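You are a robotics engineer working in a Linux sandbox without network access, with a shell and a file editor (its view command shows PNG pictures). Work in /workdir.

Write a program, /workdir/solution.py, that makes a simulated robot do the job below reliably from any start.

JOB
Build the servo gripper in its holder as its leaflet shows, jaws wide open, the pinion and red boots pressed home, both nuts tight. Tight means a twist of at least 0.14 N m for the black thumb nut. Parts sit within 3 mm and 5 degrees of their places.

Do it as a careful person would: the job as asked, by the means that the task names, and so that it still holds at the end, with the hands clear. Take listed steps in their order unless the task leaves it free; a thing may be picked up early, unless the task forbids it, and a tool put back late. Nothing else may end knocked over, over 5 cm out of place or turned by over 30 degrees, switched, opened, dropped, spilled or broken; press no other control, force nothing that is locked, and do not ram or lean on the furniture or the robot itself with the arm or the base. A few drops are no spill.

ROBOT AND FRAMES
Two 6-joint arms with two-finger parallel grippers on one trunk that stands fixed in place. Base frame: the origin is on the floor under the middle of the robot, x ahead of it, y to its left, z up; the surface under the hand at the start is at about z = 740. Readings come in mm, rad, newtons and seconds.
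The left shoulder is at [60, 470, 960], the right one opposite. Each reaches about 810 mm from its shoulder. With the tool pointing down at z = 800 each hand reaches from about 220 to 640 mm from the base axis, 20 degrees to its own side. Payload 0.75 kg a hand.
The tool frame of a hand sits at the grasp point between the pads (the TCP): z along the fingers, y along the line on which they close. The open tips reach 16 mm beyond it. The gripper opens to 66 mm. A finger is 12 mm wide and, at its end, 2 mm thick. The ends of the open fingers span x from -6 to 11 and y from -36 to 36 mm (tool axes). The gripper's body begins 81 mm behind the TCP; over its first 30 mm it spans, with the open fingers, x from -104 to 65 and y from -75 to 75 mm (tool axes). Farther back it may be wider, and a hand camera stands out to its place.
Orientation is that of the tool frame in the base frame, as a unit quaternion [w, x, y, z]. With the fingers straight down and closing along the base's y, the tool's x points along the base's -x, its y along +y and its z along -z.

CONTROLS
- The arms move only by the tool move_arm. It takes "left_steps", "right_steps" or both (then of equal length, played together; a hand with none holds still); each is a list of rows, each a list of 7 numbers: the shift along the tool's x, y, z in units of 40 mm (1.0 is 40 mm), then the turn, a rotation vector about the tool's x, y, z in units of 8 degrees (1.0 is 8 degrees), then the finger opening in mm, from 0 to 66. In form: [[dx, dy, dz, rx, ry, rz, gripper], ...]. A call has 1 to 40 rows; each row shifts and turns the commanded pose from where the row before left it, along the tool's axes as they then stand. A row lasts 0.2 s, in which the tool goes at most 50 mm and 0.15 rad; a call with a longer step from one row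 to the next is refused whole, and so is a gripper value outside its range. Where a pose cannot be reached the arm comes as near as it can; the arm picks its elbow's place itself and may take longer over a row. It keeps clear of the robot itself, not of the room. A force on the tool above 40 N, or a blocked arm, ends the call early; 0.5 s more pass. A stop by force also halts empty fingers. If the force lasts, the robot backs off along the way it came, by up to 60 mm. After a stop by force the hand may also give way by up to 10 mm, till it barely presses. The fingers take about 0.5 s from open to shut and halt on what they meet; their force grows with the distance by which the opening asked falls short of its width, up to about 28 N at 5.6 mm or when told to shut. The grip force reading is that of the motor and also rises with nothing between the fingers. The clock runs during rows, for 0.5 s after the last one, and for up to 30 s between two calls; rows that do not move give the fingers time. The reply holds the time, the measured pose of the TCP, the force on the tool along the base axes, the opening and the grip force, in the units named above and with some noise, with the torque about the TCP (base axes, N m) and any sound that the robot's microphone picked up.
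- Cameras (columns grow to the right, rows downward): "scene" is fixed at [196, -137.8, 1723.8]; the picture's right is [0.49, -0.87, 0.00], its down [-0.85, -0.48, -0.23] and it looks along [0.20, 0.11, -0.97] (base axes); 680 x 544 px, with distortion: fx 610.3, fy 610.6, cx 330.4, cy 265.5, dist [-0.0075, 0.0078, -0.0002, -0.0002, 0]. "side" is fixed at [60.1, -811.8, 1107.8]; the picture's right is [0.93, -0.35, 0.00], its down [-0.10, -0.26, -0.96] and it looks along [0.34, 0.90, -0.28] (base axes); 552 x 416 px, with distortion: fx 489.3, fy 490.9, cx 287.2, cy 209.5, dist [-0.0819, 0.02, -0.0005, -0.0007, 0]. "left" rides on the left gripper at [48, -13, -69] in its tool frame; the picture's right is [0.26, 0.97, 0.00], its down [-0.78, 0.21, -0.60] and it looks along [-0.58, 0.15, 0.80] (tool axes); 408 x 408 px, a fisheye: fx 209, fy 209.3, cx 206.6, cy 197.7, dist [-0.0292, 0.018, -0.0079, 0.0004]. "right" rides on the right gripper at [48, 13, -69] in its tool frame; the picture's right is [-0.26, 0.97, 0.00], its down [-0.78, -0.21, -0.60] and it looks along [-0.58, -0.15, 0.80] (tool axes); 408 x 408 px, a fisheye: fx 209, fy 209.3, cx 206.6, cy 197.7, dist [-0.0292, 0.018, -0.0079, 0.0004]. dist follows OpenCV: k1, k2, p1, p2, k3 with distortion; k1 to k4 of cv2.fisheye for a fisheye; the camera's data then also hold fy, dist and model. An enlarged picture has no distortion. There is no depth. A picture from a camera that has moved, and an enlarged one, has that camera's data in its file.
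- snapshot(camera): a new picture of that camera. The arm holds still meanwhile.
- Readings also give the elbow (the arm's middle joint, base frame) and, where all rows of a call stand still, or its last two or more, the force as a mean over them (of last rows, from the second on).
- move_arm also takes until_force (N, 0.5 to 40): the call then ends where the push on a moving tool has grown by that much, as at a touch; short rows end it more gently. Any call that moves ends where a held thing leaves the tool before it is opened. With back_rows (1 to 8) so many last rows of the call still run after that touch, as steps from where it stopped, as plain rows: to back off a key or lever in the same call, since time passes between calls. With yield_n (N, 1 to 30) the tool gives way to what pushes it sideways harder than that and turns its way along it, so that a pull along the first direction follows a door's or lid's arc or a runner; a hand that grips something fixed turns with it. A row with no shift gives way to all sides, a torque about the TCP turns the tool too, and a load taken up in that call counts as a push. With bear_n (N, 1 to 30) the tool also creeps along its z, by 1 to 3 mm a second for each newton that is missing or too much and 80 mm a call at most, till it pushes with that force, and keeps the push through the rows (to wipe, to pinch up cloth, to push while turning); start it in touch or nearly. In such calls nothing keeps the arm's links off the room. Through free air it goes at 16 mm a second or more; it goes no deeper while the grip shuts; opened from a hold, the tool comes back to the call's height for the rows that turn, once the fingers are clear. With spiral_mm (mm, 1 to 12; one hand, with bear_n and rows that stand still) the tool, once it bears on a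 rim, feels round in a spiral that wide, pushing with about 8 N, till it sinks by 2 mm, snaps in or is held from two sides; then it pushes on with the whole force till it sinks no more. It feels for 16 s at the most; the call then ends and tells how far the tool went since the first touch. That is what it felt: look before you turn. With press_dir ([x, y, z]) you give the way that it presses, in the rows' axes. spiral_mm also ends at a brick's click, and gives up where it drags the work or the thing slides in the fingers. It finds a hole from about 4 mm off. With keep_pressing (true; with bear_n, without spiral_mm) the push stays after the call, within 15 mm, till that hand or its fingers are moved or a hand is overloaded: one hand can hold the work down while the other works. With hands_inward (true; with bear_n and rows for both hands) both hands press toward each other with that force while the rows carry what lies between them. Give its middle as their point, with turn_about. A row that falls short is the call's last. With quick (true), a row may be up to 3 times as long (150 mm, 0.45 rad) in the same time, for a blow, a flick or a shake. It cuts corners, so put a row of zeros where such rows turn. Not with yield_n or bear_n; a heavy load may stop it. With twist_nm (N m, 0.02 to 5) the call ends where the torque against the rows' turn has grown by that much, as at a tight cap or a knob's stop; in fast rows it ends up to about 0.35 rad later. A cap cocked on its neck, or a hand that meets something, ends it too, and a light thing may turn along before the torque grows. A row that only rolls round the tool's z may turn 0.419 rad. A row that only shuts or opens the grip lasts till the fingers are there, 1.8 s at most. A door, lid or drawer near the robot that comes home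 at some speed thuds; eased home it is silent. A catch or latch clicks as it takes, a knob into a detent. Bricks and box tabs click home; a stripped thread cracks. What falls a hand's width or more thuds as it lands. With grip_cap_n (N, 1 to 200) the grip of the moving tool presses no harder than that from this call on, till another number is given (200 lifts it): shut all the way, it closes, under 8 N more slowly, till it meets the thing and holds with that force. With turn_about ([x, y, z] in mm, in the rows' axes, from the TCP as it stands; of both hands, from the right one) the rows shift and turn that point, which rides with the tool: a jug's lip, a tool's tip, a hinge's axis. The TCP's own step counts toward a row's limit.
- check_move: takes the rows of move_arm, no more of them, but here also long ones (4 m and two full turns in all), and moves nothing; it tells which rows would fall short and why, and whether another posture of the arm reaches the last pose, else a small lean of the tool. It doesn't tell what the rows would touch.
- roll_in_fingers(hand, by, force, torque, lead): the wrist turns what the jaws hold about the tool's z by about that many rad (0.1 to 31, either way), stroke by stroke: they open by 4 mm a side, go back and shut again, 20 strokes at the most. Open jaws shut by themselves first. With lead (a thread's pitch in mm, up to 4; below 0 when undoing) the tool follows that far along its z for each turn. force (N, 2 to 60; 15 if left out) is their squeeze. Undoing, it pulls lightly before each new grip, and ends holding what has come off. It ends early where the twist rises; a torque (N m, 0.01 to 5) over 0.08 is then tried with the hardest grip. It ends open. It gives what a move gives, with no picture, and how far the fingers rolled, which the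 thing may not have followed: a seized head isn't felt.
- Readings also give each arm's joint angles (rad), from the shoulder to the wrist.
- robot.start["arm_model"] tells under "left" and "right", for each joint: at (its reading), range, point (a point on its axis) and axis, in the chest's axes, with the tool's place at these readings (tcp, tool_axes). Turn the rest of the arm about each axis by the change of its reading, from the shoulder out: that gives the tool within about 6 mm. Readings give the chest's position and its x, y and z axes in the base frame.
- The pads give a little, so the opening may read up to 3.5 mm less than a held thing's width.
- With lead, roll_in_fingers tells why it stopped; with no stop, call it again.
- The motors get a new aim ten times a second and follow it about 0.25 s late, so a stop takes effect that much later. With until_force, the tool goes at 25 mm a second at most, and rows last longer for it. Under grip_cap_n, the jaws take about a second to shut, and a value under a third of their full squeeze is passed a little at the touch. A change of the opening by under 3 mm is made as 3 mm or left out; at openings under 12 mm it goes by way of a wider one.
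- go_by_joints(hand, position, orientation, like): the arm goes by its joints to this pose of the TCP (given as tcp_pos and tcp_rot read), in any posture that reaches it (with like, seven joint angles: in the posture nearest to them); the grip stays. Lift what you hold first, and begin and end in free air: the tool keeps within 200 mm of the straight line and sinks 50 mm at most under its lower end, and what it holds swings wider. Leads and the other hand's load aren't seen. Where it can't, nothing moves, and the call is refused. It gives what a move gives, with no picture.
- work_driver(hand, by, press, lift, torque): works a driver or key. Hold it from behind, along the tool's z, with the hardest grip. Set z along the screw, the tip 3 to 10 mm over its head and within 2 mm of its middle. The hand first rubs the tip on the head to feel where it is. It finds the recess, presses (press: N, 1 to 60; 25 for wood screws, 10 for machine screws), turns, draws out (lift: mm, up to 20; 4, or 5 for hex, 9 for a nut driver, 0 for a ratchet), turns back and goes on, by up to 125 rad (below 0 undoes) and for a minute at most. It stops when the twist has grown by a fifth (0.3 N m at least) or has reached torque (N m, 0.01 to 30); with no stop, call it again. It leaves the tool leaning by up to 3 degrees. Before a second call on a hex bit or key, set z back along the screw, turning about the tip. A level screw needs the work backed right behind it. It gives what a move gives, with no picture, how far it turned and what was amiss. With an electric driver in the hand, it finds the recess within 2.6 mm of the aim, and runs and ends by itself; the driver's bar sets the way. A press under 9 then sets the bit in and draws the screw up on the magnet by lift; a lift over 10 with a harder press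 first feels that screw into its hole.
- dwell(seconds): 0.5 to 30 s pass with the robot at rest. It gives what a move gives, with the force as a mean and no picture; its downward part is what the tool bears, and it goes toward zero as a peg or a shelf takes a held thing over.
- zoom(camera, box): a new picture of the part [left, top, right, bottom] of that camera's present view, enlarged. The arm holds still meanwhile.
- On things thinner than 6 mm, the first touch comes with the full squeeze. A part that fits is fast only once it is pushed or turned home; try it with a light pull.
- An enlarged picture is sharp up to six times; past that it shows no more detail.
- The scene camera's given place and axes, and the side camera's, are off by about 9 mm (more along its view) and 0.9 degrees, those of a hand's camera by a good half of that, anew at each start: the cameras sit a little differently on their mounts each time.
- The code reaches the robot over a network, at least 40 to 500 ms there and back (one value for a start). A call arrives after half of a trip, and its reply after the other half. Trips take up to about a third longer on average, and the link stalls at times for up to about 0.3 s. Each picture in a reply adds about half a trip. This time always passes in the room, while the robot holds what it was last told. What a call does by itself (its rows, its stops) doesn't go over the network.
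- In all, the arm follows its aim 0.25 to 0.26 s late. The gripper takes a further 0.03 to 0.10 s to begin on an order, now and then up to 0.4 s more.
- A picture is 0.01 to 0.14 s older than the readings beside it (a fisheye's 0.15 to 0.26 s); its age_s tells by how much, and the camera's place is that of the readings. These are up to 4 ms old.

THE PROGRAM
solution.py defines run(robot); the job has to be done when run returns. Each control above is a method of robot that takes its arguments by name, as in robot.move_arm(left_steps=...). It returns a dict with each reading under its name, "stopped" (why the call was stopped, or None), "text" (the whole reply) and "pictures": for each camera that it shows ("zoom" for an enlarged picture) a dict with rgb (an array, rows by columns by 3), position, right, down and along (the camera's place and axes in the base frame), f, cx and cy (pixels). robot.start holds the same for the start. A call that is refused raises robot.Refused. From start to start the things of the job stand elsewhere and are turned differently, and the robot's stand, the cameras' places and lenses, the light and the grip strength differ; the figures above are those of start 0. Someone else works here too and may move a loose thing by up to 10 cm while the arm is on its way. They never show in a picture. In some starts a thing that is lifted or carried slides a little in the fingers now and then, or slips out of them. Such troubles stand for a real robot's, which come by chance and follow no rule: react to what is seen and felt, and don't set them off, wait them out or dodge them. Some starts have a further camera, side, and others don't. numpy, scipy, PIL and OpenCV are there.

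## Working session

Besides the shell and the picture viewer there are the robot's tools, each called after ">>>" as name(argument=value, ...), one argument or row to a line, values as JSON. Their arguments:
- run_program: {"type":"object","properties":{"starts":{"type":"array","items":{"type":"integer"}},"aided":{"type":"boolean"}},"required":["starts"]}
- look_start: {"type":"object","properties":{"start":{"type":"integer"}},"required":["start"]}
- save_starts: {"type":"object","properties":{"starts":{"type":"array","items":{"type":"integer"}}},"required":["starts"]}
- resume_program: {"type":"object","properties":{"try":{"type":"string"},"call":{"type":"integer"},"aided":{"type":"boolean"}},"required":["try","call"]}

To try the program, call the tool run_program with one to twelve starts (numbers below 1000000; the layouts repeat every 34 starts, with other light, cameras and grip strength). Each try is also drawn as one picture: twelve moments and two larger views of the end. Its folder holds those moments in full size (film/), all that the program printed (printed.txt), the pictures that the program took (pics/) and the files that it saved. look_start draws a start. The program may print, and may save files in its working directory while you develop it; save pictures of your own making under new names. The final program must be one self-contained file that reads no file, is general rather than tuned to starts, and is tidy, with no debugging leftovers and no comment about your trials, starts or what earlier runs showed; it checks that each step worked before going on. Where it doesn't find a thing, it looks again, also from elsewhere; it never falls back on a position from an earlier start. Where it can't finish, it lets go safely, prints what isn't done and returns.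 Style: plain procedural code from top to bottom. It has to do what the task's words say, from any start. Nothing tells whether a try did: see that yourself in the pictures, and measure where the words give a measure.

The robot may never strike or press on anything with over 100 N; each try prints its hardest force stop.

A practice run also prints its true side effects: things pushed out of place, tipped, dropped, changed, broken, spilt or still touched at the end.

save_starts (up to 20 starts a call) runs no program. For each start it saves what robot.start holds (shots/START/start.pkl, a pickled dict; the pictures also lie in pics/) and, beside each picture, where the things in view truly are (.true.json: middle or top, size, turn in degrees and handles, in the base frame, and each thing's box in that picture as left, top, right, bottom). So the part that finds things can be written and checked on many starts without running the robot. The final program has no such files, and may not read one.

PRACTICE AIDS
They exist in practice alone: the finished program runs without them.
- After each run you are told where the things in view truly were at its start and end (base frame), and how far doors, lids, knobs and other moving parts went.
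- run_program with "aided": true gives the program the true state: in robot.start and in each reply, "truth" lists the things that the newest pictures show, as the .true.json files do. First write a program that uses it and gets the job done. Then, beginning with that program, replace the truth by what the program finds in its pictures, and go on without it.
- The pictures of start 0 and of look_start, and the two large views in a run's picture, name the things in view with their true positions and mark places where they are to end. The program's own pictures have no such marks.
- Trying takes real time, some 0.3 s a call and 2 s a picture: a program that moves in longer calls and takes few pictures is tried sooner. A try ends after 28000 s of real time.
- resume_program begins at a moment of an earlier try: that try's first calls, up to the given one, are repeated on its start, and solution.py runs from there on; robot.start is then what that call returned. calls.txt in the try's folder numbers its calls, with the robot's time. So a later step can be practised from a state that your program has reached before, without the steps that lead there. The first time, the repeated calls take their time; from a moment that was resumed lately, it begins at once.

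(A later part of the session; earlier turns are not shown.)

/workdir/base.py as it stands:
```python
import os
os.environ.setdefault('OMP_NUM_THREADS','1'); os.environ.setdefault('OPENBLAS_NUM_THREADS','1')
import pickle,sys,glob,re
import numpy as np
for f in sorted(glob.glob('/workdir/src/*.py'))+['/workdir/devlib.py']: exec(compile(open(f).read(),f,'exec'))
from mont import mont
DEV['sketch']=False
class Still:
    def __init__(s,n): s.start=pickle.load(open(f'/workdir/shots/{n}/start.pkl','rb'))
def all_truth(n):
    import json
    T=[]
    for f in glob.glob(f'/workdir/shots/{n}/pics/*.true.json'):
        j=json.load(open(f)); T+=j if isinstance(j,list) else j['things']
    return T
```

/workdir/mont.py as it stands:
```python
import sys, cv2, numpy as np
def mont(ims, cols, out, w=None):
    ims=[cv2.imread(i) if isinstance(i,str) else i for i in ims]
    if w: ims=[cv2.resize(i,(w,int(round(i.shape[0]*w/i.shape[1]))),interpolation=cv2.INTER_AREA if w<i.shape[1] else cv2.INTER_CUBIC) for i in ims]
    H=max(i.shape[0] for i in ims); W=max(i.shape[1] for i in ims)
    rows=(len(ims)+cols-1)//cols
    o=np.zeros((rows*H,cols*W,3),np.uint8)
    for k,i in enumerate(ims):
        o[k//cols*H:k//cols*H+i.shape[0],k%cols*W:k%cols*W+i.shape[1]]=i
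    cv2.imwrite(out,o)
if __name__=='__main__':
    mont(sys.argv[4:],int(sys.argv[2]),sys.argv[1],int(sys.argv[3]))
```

```bash
cd /workdir; for s in 2 8 14; do grep -E "TOUCH|calibrated [lr]" runs/014_start$s/log.txt | cut -d' ' -f3-| cut -c1-130; done; grep -h -E "sink (14|6) " runs/014*/log.txt | python3 -c "
import sys,re,numpy as np
A=np.array([[float(x) for x in re.findall(r'-?\d+\.?\d*',l)] for l in sys.stdin])
for h in(14,6): print(h,A[A[:,2]==h,3:9].mean(0).round(2),A[A[:,2]==h,3:9].std(0).round(2))"
```

```text
calibrated left 6 [486.56 -7.7 737.39 -1.57] [-0.38 0.06 0.22 1.63 -1.16 -0.62] [1.2 0.9 -3.7 -0. 0.4 0.3]
calibrated right 6 [486.58 -6.98 738.61 -1.58] [-0.25 0.09 -0.03 0.24 0.12 1.5 ] [6.9 -0.6 -2.7 -0.3 0.1 0. ]
TOUCH right 10 0 0 corners over surface [1.8 -0. ] abs 783.6 [-5.5 -6.7 12.3]
TOUCH right 25 1 0 corners over surface [1.2 5.5] abs 784.8 [-9.3 -8.1 9.2]
TOUCH right 5 0 0 corners over surface [0.8 -0.1] abs 738.5 [-5. -9.4 24.6]
TOUCH right 5 0 40 corners over surface [0.8 0. ] abs 738.6 [-7.5 -12.2 14.2]
TOUCH left 10 0 0 corners over surface [1.9 0.2] abs 783.8 [1.1 -1.3 11. ]
TOUCH left 25 1 0 corners over surface [0.7 5. ] abs 784.3 [-7.9 8.4 9.7]
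TOUCH left 5 0 0 corners over surface [0.6 -0.3] abs 738.4 [-4.9 9.6 9.8]
TOUCH left 5 0 40 corners over surface [0.9 0.2] abs 738.8 [-0.9 2.9 15.4]
calibrated left 6 [488.11 45.35 739.61 -1.58] [0.99 -0.05 0.23 -2.32 -1.84 3.81] [4.5 3.1 0.2 0. -0.1 0.1]
calibrated right 6 [486.79 43.58 739.36 -1.58] [-0.52 -0.06 0.37 0.53 -0.11 -1.35] [-0.2 1.3 -5.1 0.1 0.1 0.3]
TOUCH right 15 0 0 corners over surface [2.9 0.2] abs 784.5 [-1.1 -0.8 10.7]
TOUCH right 25 1 0 corners over surface [0.5 4.9] abs 784.8 [-11.6 -13.6 16.9]
TOUCH right 5 0 0 corners over surface [0.8 -0.1] abs 739.3 [-4.4 -6.2 12.8]
TOUCH right 5 0 40 corners over surface [0.8 -0. ] abs 739.4 [-4.7 -7.4 23.2]
TOUCH left 10 0 0 corners over surface [1.9 0.3] abs 784.6 [-11.5 10.3 16. ]
TOUCH left 25 1 0 corners over surface [0.9 5.4] abs 785.3 [-9.1 9. 18. ]
TOUCH left 5 0 0 corners over surface [1.2 0.3] abs 739.7 [-1.2 0.7 11.9]
TOUCH left 5 0 40 corners over surface [1.3 0.5] abs 739.8 [-1.1 2.5 9.2]
calibrated left 5 [488.16 91.5 733.33 -1.57] [-0.44 0.07 0.03 1.64 -0.17 -1.88] [1.4 -3.5 -11.6 0.4 -0.5 0.9]
calibrated right 0 [488.16 91.5 733.33 -1.57] [0. 0. 0. 0. 0. 0.] [3.7 2.3 -6.7 0.3 -0.1 0. ]
TOUCH right 30 0 0 corners over surface [-4.9 -9.9] abs 768.4 [-7.1 -10.1 5. ]
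TOUCH right 30 1 0 corners over surface [-16. -11.] abs 762.3 [-9.8 -10.8 3.2]
TOUCH right 5 0 0 corners over surface [-0.8 -1.7] abs 731.7 [-11.3 -10.8 11.2]
TOUCH right 5 0 40 corners over surface [2.5 1.6] abs 735.0 [-13.7 -13.6 18.7]
TOUCH left 10 0 0 corners over surface [7.5 5.8] abs 784.1 [-10.3 10.5 16.6]
TOUCH left 25 1 0 corners over surface [6.8 11.1] abs 785.1 [-0.9 1. 10.1]
TOUCH left 5 0 0 corners over surface [6.3 5.4] abs 738.8 [-4.2 10.4 21.4]
TOUCH left 5 0 40 corners over surface [6.7 5.8] abs 739.1 [-2. 4.3 16.2]
14 [ 0.5  -0.25  1.44 -0.24 -0.26  0.04] [0.85 1.16 1.19 0.61 0.36 0.18]
6 [ 0.52  0.3   0.42 -0.1  -0.25  0.05] [0.73 1.06 1.63 0.61 0.27 0.17]
```

```bash
cd /workdir; ls; wc -l src/*.py devlib.py base.py fake.py; cat src/a_geometry.py src/b_shapes.py
```

```text
__pycache__
base.py
dev0.py
devlib.py
fake.py
fm.py
kin0.py
lay.py
lay2.py
lib0.py
meas.py
mont.py
pics
plot.py
pm.py
rec.py
rect.py
runs
shots
show.py
solution.py
src
start0
t1.py
t10.py
t11.py
t12.py
t13.py
t2.py
t3.py
t4.py
t5.py
t6.py
t7.py
t8.py
t9.py
v
   97 src/a_geometry.py
  100 src/b_shapes.py
  124 src/c_models.py
  191 src/d_vision.py
   59 src/e_arm.py
  199 src/f_calibration.py
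  227 src/g_motion.py
  158 src/h_planning.py
  161 src/j_handling.py
   67 src/k_steps.py
   68 devlib.py
   15 base.py
   41 fake.py
 1507 total
import itertools

import cv2
import numpy as np
from scipy.spatial import ConvexHull

# ---------------------------------------------------------------------------
# Poses: 4 x 4 matrices, millimetres and radians
# ---------------------------------------------------------------------------

DEG = np.pi / 180
UP = np.array([0.0, 0.0, 1.0])


def unit(v):
    return np.asarray(v, float) / (np.linalg.norm(v, axis=-1, keepdims=True) + 1e-12)


def shift(x, y=None, z=None):
    pose = np.eye(4)
    pose[:3, 3] = x if y is None else (x, y, z)
    return pose


def turn(vector):
    pose = np.eye(4)
    pose[:3, :3] = cv2.Rodrigues(np.asarray(vector, float))[0]
    return pose


def turn_x(angle):
    return turn([angle, 0, 0])


def turn_y(angle):
    return turn([0, angle, 0])


def turn_z(angle):
    return turn([0, 0, angle])


def inverse(pose):
    result = np.eye(4)
    result[:3, :3] = pose[:3, :3].T
    result[:3, 3] = -pose[:3, :3].T @ pose[:3, 3]
    return result


def apply(pose, points):
    return np.asarray(points, float) @ pose[:3, :3].T + pose[:3, 3]


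def from_six(six):
    """Pose from a shift and a rotation vector."""
    return shift(six[:3]) @ turn(six[3:])


def to_six(pose):
    rot = pose[:3, :3]
    axis = np.array([rot[2, 1] - rot[1, 2], rot[0, 2] - rot[2, 0], rot[1, 0] - rot[0, 1]]) / 2
    sine, cosine = np.linalg.norm(axis), (np.trace(rot) - 1) / 2
    if cosine < -0.99:
        vector = cv2.Rodrigues(np.ascontiguousarray(rot))[0].ravel()
    else:
        vector = axis * (np.arctan2(sine, cosine) / sine if sine > 1e-9 else 1.0)
    return np.concatenate([pose[:3, 3], vector])


def yaw_of(pose):
    return np.arctan2(pose[1, 0] - pose[0, 1], pose[0, 0] + pose[1, 1])


def tilt_of(pose):
    return np.arccos(np.clip(pose[2, 2], -1, 1))


def wrap(angle, period=2 * np.pi):
    return (angle + period / 2) % period - period / 2


def spread(mm, degrees):
    """The covariance of a pose, from one or three standard deviations of each kind."""
    return np.diag(np.concatenate([np.ones(3) * mm, np.ones(3) * degrees * DEG]) ** 2)


def between(start, end, share):
    """The pose that share of the way along the straight line and the shortest turn."""
    pose = start @ turn(to_six(inverse(start) @ end)[3:] * share)
    pose[:3, 3] = start[:3, 3] + share * (end[:3, 3] - start[:3, 3])
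    return pose


def lifted(pose, height):
    return shift(0, 0, height) @ pose


# ---------------------------------------------------------------------------
# Shapes: convex solids (what they hide and hit) and their edges (what is seen)
# ---------------------------------------------------------------------------

EDGE_STEP = 1.5


def hull_planes(corners):
    """Faces [nx, ny, nz, d] of the convex hull; inside is n.p + d < 0."""
    planes = ConvexHull(corners).equations
    return planes[np.unique(planes.round(4), axis=0, return_index=True)[1]]


def segment(a, b):
    """Samples [point, direction] along a straight edge."""
    a, b = np.asarray(a, float), np.asarray(b, float)
    count = max(1, int(round(np.linalg.norm(b - a) / EDGE_STEP)))
    points = a + (np.arange(count)[:, None] + 0.5) / count * (b - a)
    return np.hstack([points, np.tile(unit(b - a), (count, 1))])


def outline(polygon, z):
    return np.vstack([segment([*a, z], [*b, z]) for a, b in zip(polygon, np.roll(polygon, -1, 0))])


def circle(x, y, radius, z):
    count = max(12, int(2 * np.pi * radius / EDGE_STEP))
    a = np.arange(count) * 2 * np.pi / count
    return np.column_stack([x + radius * np.cos(a), y + radius * np.sin(a), 0 * a + z,
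                            -np.sin(a), np.cos(a), 0 * a])


def rectangle(x0, x1, y0, y1):
    return np.array([[x0, y0], [x1, y0], [x1, y1], [x0, y1]], float)


def raised(polygon, z0, z1):
    return np.array([[x, y, z] for z in (z0, z1) for x, y in polygon])


def block(x0, x1, y0, y1, z0, z1):
    polygon = rectangle(x0, x1, y0, y1)
    edges = [outline(polygon, z0), outline(polygon, z1)]
    edges += [segment([x, y, z0], [x, y, z1]) for x, y in polygon]
    return {"corners": raised(polygon, z0, z1), "edges": np.vstack(edges)}


def loft(near, far):
    """The solid between two polygons in space; the far one's sides are no edges."""
    edges = [segment(a, b) for a, b in [*zip(near, far), *zip(near, np.roll(near, -1, 0))]]
    return {"corners": np.vstack([near, far]).astype(float), "edges": np.vstack(edges)}


def rounded_slab(half_x, half_y, radius, z0, z1):
    polygon = []
    for quarter, (sx, sy) in enumerate([(1, 1), (-1, 1), (-1, -1), (1, -1)]):
        for a in (quarter + np.linspace(0, 1, 4)) * np.pi / 2:
            polygon.append([sx * (half_x - radius) + radius * np.cos(a),
                            sy * (half_y - radius) + radius * np.sin(a)])
    polygon = np.array(polygon)
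    return {"corners": raised(polygon, z0, z1),
            "edges": np.vstack([outline(polygon, z0), outline(polygon, z1)])}


def cylinder(x, y, radius, z0, z1, rims=(0, 1)):
    a = np.arange(16) * np.pi / 8
    polygon = np.column_stack([x + radius * np.cos(a), y + radius * np.sin(a)])
    edges = [np.zeros((0, 6))] + [circle(x, y, radius, (z0, z1)[rim]) for rim in rims]
    return {"corners": raised(polygon, z0, z1), "edges": np.vstack(edges),
            "round": (x, y, radius, z0, z1)}


def depth_outside(solids, points):
    """How far each point lies outside the nearest solid (below zero: inside)."""
    planes, starts = solids
    distance = points @ planes[:, :3].T + planes[:, 3]
    return np.maximum.reduceat(distance, starts, axis=1).min(axis=1)


def join_solids(plane_sets):
    starts = np.cumsum([0] + [len(planes) for planes in plane_sets[:-1]])
    return np.vstack(plane_sets), starts


def make_shape(pieces, marks=(), hidden=()):
    """Union of pieces. Marks are further edges; hidden pieces have no edges."""
    solids = join_solids([hull_planes(piece["corners"]) for piece in [*pieces, *hidden]])
    edges = np.vstack([piece["edges"] for piece in pieces])
    first = unit(np.cross(edges[:, 3:], [0.31, 0.17, 0.93]))
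    second = np.cross(edges[:, 3:], first)
    filled = sum(depth_outside(solids, edges[:, :3] + 0.4 * (np.cos(a) * first + np.sin(a) * second)) < 0
                 for a in (np.arange(24) + 0.37) * np.pi / 12)
    edges = edges[(np.abs(filled - 12) > 2) & (filled < 22)]
    corners = np.vstack([piece["corners"] for piece in [*pieces, *hidden]])
    return {"solids": solids, "edges": np.vstack([edges, *marks]), "corners": corners,
            "low": corners.min(axis=0), "high": corners.max(axis=0),
            "pieces": [piece["corners"] for piece in [*pieces, *hidden]],
            "rounds": [piece["round"] for piece in pieces if "round" in piece]}
```

```bash
cd /workdir; cat src/c_models.py src/d_vision.py
```

```text
# ---------------------------------------------------------------------------
# The kit and the gripper. A part's frame has z up as it is built in, from its underside.
# ---------------------------------------------------------------------------

SIDES = (-1, 1)
STUD_Y = 33.0
TOOTH = 2 * np.pi / 24


def mirrored(side, near, far):
    return sorted([side * near, side * far])


def housing_shape():
    """The origin is on the table under the servo's shaft."""
    pieces = [block(-42, -10.6, -42, 42, 4, 32.7), block(30.6, 42, -42, 42, 4, 32.7)]
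    for side in SIDES:
        pieces += [block(-42, 42, *mirrored(side, 10.6, 42), 4, 32.7),
                   block(-42, 42, *mirrored(side, 27, 42), 32.7, 45),
                   cylinder(0, side * STUD_Y, 3, 45, 72.5, rims=())]
    return make_shape(pieces, [circle(0, side * STUD_Y, 2.7, 72.7) for side in SIDES],
                      hidden=[block(-12, 32, -12, 12, 4, 7)])


def holder_shape():
    """The tray that the housing stands in, with a millimetre of play."""
    pieces = []
    for side in SIDES:
        pieces += [block(-48, 48, *mirrored(side, 43.3, 48), 0, 18),
                   block(*mirrored(side, 43.3, 48), -48, 48, 0, 18),
                   block(*mirrored(side, 48, 57.5), -47.7, 47.7, 0, 3)]
    return make_shape(pieces, [circle(side * 53.5, y, 3.7, 3.3) for side in SIDES for y in (-35.8, 35.8)])


def servo_shape():
    pieces = [block(-20, 20, -10, 10, 0, 35), block(-27, 27, -9, 9, 25.1, 27.4),
              cylinder(-10, 0, 3, 36, 42, rims=(1,))]
    return make_shape(pieces, [circle(a * 24.4, b * 5, 1.8, 27.4) for a in SIDES for b in SIDES])


def plate_shape():
    pieces, marks = [rounded_slab(50, 42, 5, 0, 4)], [circle(0, 0, 7.4, 4)]
    for side in SIDES:
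        pieces += [block(-50, 50, *mirrored(side, 20.4, 24.6), 4, 12),
                   block(*mirrored(side, 46.5, 50), -20.4, 20.4, 4, 10),
                   cylinder(0, side * STUD_Y, 8, 4, 12)]
        pieces += [block(*mirrored(end, 15, 46.5), *mirrored(side, 8.8, 11.2), 4, 5.5) for end in SIDES]
        marks.append(circle(0, side * STUD_Y, 3.3, 12))
    return make_shape(pieces, marks)


def pinion_shape():
    marks = [circle(0, 0, 5.1, 25)]
    for tooth in range(24):
        flanks = [[10.8, -1.0, 12.3], [12.9, -0.35, 12.3], [12.9, 0.35, 12.3], [10.8, 1.0, 12.3]]
        a, b, c, d = apply(turn_z(tooth * TOOTH), flanks)
        marks += [segment(a, b), segment(c, d)]
    pieces = [cylinder(0, 0, 6, 12.3, 24.1), cylinder(0, 0, 12.6, 4.5, 12.2, rims=())]
    return make_shape(pieces, marks, hidden=[cylinder(0, 0, 6, 0, 4.5)])


def rack_shape():
    """The origin is under the post's middle; the bar runs along -x with its teeth toward -y."""
    pieces = [block(-6, 6, -8, 8, 0, 48.8), block(-56, 6, 12, 20, 0, 7.6), block(-6, 6, 8, 12, 2.5, 7.6)]
    return make_shape(pieces, [outline(rectangle(-4.8, 4.8, -6.8, 6.8), 50)])


def cover_shape():
    holes = [circle(0, 0, 6.5, 8)] + [circle(0, side * STUD_Y, 3.3, 8) for side in SIDES]
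    return make_shape([rounded_slab(18, 42, 8, 0, 8)], holes)


def nut_shape():
    return make_shape([cylinder(0, 0, 10.7, 6, 14.9), cylinder(0, 0, 6.75, 0, 6)], [circle(0, 0, 9.6, 16)])


def boot_shape():
    return make_shape([block(-9.4, 9.4, -11.4, 11.4, 0, 24)], [outline(rectangle(-7.7, 7.7, -9.6, 9.6), 0)])


def finger_shape(side):
    """One finger of the shut gripper, in the tool frame."""
    mirror = np.array([1, side, 1])
    tip = np.array([[-0.9, 0, 16], [9.3, 0, 16], [9.3, 0.1, 16], [-0.9, 0.1, 16]])
    middle = np.array([[-14.4, 3.7, -22], [16.3, 3.7, -22], [16.3, 19.4, -22], [-14.4, 19.4, -22]])
    root = [(16.3, -22), (25, -31), (28, -38), (27, -44), (21, -50), (21, -81), (-22, -81), (-22, -45), (-14.4, -22)]
    root = np.array([[x, y, z] for x, z in root for y in (4.5, 24)])
    return make_shape([loft(tip * mirror, middle * mirror)], hidden=[{"corners": root * mirror}])


SHAPES = {"holder": holder_shape(), "housing": housing_shape(), "servo": servo_shape(), "plate": plate_shape(),
          "pinion": pinion_shape(), "rack": rack_shape(), "cover": cover_shape(), "nut": nut_shape(),
          "boot": boot_shape()}
FINGERS = {side: finger_shape(side) for side in SIDES}


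def surface_points(corners, spacing):
    """Points on the lines between all corners of a convex solid, no closer together than needed."""
    shares = np.linspace(0, 1, int(np.ptp(corners, axis=0).max() / spacing) + 2)[:, None, None, None]
    points = (corners[:, None] * shares + corners * (1 - shares)).reshape(-1, 3)
    points = np.vstack([corners, points[depth_outside(join_solids([hull_planes(corners)]), points) > -0.3]])
    return points[np.sort(np.unique(np.round(points / spacing), axis=0, return_index=True)[1])]


def hand_points():
    """The gripper's bar, its two camera housings and the wrist."""
    solids = [block(-25, 25, -76, 76, -110, -80), block(38, 65, -25, 25, -86, -57),
              block(-104, -62, -23, 23, -125, -87), block(-45, 32, -32, 32, -235, -110)]
    return np.vstack([surface_points(solid["corners"], 22) for solid in solids])


TIP = np.array([4.2, 0.0, 15.0])
HAND_POINTS = hand_points()
FINGER_POINTS = np.vstack([surface_points(piece, spacing) for piece, spacing in zip(FINGERS[1]["pieces"], (3.5, 9))])


def finger_points(opening):
    return np.vstack([(FINGER_POINTS + [0, opening / 2, 0]) * [1, side, 1] for side in SIDES])


def finger_bodies(tool, opening):
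    return [(FINGERS[side], tool @ shift(0, side * opening / 2, 0)) for side in SIDES]


# ---------------------------------------------------------------------------
# Finding a known shape in a picture. A body is a pair (shape, pose).
# ---------------------------------------------------------------------------

def make_view(picture):
    """An enlarged picture with its lens and its colour gradients."""
    rgb = cv2.GaussianBlur(np.asarray(picture["rgb"], np.float32), (0, 0), 0.8)
    red, green, blue = np.moveaxis(rgb, 2, 0)
    tones = np.dstack([(red + green + blue) / 3, (red - green) * 0.9, (red + green - 2 * blue) * 0.5])
    level = cv2.GaussianBlur(tones[..., 0], (0, 0), 7)[..., None] + 25
    gradients = np.dstack([cv2.Sobel(tones, cv2.CV_32F, 1, 0), cv2.Sobel(tones, cv2.CV_32F, 0, 1)]) / (8 * level)
    grain = float(np.median(np.linalg.norm(gradients[::3, ::3], axis=2)))
    return {"rgb": rgb, "gradients": gradients, "faint": 0.003 + 1.5 * grain,
            "f": picture["f"], "centre": np.array([picture["cx"], picture["cy"]]),
            "size": np.array(rgb.shape[1::-1])}


def project(view, points):
    """Pixels of points that are given in the camera's frame."""
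    return points[..., :2] / np.maximum(points[..., 2:], 1e-3) * view["f"] + view["centre"]


def sample(image, pixels):
    pixels = np.asarray(pixels, np.float32)
    flat = pixels.reshape(-1, 2)
    padded = np.vstack([flat, np.zeros((-len(flat) % 256 + 256, 2), np.float32)]).reshape(-1, 256, 2)
    values = cv2.remap(image, padded, None, cv2.INTER_LINEAR, borderMode=cv2.BORDER_REPLICATE)
    return values.reshape(-1, *image.shape[2:])[:len(flat)].reshape(*pixels.shape[:-1], *image.shape[2:])


def in_picture(view, points, margin=3):
    pixels = project(view, points)
    return (points[:, 2] > 10) & np.all((pixels > margin) & (pixels < view["size"] - 1 - margin), axis=1)


def blocked(bodies, points, grow=-0.2):
    """Whether the bodies stand between the camera and each point (all in the camera's frame)."""
    result = np.zeros(len(points), bool)
    for shape, pose in bodies:
        planes, starts = shape["solids"]
        normals = planes[:, :3] @ pose[:3, :3].T
        at_camera = planes[:, 3] - normals @ pose[:3, 3] - grow
        rate = points @ normals.T
        rate[np.abs(rate) < 1e-9] = 1e-9
        crossing = -at_camera / rate
        enter = np.maximum.reduceat(np.where(rate < 0, crossing, 0), starts, axis=1)
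        leave = np.minimum.reduceat(np.where(rate > 0, crossing, 1), starts, axis=1)
        result |= np.any(np.maximum(enter, 0) < np.minimum(leave, 1), axis=1)
    return result


def seen_edges(view, bodies, screens=(), most=600):
    """Edge samples of the bodies that nothing hides, in the camera's frame."""
    edges = []
    for shape, pose in bodies:
        eye = inverse(pose)[:3, 3]
        own = [shape["edges"]]
        for x, y, radius, z0, z1 in shape["rounds"]:
            away = np.hypot(eye[0] - x, eye[1] - y)
            if away > 1.2 * radius:
                for side in (-1, 1):
                    a = np.arctan2(eye[1] - y, eye[0] - x) + side * np.arccos(radius / away)
                    foot = [x + radius * np.cos(a), y + radius * np.sin(a)]
                    own.append(segment([*foot, z0], [*foot, z1]))
        own = np.vstack(own)
        edges.append(np.hstack([apply(pose, own[:, :3]), own[:, 3:] @ pose[:3, :3].T]))
    edges = np.vstack(edges)
    edges = edges[in_picture(view, edges[:, :3])]
    edges = edges[np.linalg.norm(np.cross(unit(edges[:, :3]), edges[:, 3:]), axis=1) > 0.25]
    edges = edges[::1 + len(edges) // (3 * most)]
    edges = edges[~blocked(bodies, edges[:, :3])]
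    edges = edges[~blocked(screens, edges[:, :3], grow=0.6)]
    return edges[::1 + len(edges) // (2 * most)]


def edge_pixels(view, edges):
    """Where the edge samples lie in the picture, and their normals there."""
    pixels = project(view, edges[:, :3])
    along = unit(project(view, edges[:, :3] + 0.1 * edges[:, 3:]) - pixels)
    return pixels, along[:, ::-1] * [1, -1]


def edge_strength(view, pixels, normals):
    """Change of colour across the normals, and the part of it that runs the wrong way."""
    gradient = np.concatenate([sample(view["gradients"][..., :3], pixels),
                               sample(view["gradients"][..., 3:], pixels)], axis=-1)
    nx, ny = normals[..., :1], normals[..., 1:]
    across = np.linalg.norm(gradient[..., :3] * nx + gradient[..., 3:] * ny, axis=-1)
    along = np.linalg.norm(gradient[..., :3] * ny - gradient[..., 3:] * nx, axis=-1)
    return across, along


def match_edges(view, pixels, normals, reach):
    """For each sample the offset to the likeliest edge along its normal, and its merit."""
    offsets = np.arange(-24, 25) * max(0.5, reach / 20)
    offsets = offsets[np.abs(offsets) <= reach + 1]
    across, along = edge_strength(view, pixels[:, None] + offsets[:, None] * normals[:, None], normals[:, None])
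    clear = np.maximum(across - 1.3 * along, 0)
    merit = clear ** 2 / (clear ** 2 + view["faint"] ** 2) * (0.75 + 0.25 * clear / (clear + 8 * view["faint"]))
    merit[:, 1:-1] *= (across[:, 1:-1] >= across[:, :-2]) & (across[:, 1:-1] >= across[:, 2:])
    merit[:, [0, -1]] = 0
    best = np.clip(np.argmax(merit * np.exp(-(offsets / reach) ** 2), axis=1), 1, len(offsets) - 2)
    rows = np.arange(len(pixels))
    before, at, after = (across[rows, best + k] for k in (-1, 0, 1))
    fine = np.clip((before - after) / (2 * np.minimum(before - 2 * at + after, -1e-9)), -0.5, 0.5)
    return offsets[best] + fine * (offsets[1] - offsets[0]), merit[rows, best]


def pixel_slopes(view, points, normals, pivot):
    """How far samples move along their normals for small shifts and turns about the pivot."""
    depth = points[:, 2:]
    pull = np.hstack([normals, -np.sum(normals * points[:, :2], axis=1, keepdims=True) / depth]) * view["f"] / depth
    return np.hstack([pull @ pivot[:3, :3], np.cross(points - pivot[:3, 3], pull) @ pivot[:3, :3]])


def fit_edges(view, bodies, pivot, doubt, screens=(), start=None, reaches=(9, 6, 4, 3, 2, 2)):
    """Move the bodies as one, about the pivot, till their edges lie on the picture's.

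    All poses are in the camera's frame. doubt is the covariance of the given place, along the
    pivot's axes. Gives the motion, the share of edges found, and the information that they hold.
    """
    motion, trust = np.eye(4) if start is None else start, np.linalg.inv(doubt)
    result = {"motion": motion, "six": np.zeros(6), "found": 0.0, "count": 0, "information": np.zeros((6, 6))}
    for reach in reaches:
        edges = seen_edges(view, [(shape, motion @ pose) for shape, pose in bodies], screens)
        if len(edges) < 12:
            return dict(result, found=0.0)
        pixels, normals = edge_pixels(view, edges)
        offset, merit = match_edges(view, pixels, normals, reach)
        slopes = pixel_slopes(view, edges[:, :3], normals, motion @ pivot)
        so_far = to_six(inverse(pivot) @ motion @ pivot)
        worth = min(1.0, 40 / len(edges)) / max(0.5, reach / 5) ** 2
        step = np.zeros(6)
        for width in (1.2, 0.8, 0.6, 0.5):
            left_over = (offset - slopes @ step) / max(width * reach, 1.2)
            weight = worth * merit * np.maximum(1 - left_over ** 2, 0) ** 2
            information = slopes.T @ (slopes * weight[:, None])
            step = np.linalg.solve(information + trust, slopes.T @ (weight * offset) - trust @ so_far)
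        motion = motion @ pivot @ from_six(step) @ inverse(pivot)
        near = np.exp(-((offset - slopes @ step) / 1.3) ** 2)
        result = {"motion": motion, "six": to_six(inverse(pivot) @ motion @ pivot),
                  "found": float(np.mean(merit * near)), "count": len(edges), "information": information}
    return result


def direction_maps(view, coarse):
    """For eight edge directions, how well an edge near each pixel agrees (every coarse-th pixel)."""
    if ("maps", coarse) not in view:
        gx, gy = view["gradients"][..., :3], view["gradients"][..., 3:]
        xx, xy, yy = (gx * gx).sum(2), (gx * gy).sum(2), (gy * gy).sum(2)
        maps = []
        for a in np.arange(8) * np.pi / 8:
            across = xx * np.cos(a) ** 2 + xy * np.sin(2 * a) + yy * np.sin(a) ** 2
            clear = np.maximum(across - 4 * (xx + yy - across), 0).astype(np.float32)
            merit = cv2.dilate(clear / (clear + (2 * view["faint"]) ** 2), np.ones((coarse | 1, coarse | 1)))
            maps.append(cv2.GaussianBlur(merit, (0, 0), 0.6 * coarse)[::coarse, ::coarse])
        view["maps", coarse] = np.array(maps, np.float32)
    return view["maps", coarse]


def best_shift(view, pixels, normals, radius, coarse=3):
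    """The shift in the picture, within the radius, that puts the most samples on edges."""
    span = int(radius / coarse) + 1
    maps = np.pad(direction_maps(view, coarse), ((0, 0), (span, span + 1), (span, span + 1)))
    bins = np.round(np.arctan2(normals[:, 1], normals[:, 0]) * 8 / np.pi).astype(int) % 8
    score = np.zeros((2 * span + 1, 2 * span + 1), np.float32)
    for (column, row), which in zip(np.round(pixels / coarse).astype(int), bins):
        score += maps[which, row:row + 2 * span + 1, column:column + 2 * span + 1]
    steps = np.arange(-span, span + 1)
    score *= (1 - 0.12 * (steps[:, None] ** 2 + steps ** 2) / span ** 2) / len(pixels)
    row, column = np.unravel_index(np.argmax(score), score.shape)
    return np.array([steps[column], steps[row]]) * coarse, float(score[row, column])


def locate(view, bodies, pivot, doubt, screens=(), starts=None, radius=0.0, keep=3):
    """Like fit_edges, from several starting motions, each first slid by up to radius mm."""
    trials = []
    for start in starts or [np.eye(4)]:
        edges = seen_edges(view, [(shape, start @ pose) for shape, pose in bodies], screens, most=150)
        if len(edges) < 12:
            continue
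        middle = np.median(edges[:, :3], axis=0)
        moved, score = best_shift(view, *edge_pixels(view, edges), radius * view["f"] / middle[2])
        target = unit(middle + [*(moved * middle[2] / view["f"]), 0]) * np.linalg.norm(middle)
        trials.append((score, shift(target - middle) @ start))
    trials.sort(key=lambda trial: -trial[0])
    fits = [fit_edges(view, bodies, pivot, doubt, screens, start) for _, start in trials[:keep]]
    fits.append(fit_edges(view, bodies, pivot, doubt, screens, (starts or [None])[0]))
    return max(fits, key=lambda fit: fit["found"] * min(1.0, fit["count"] / 40))
```

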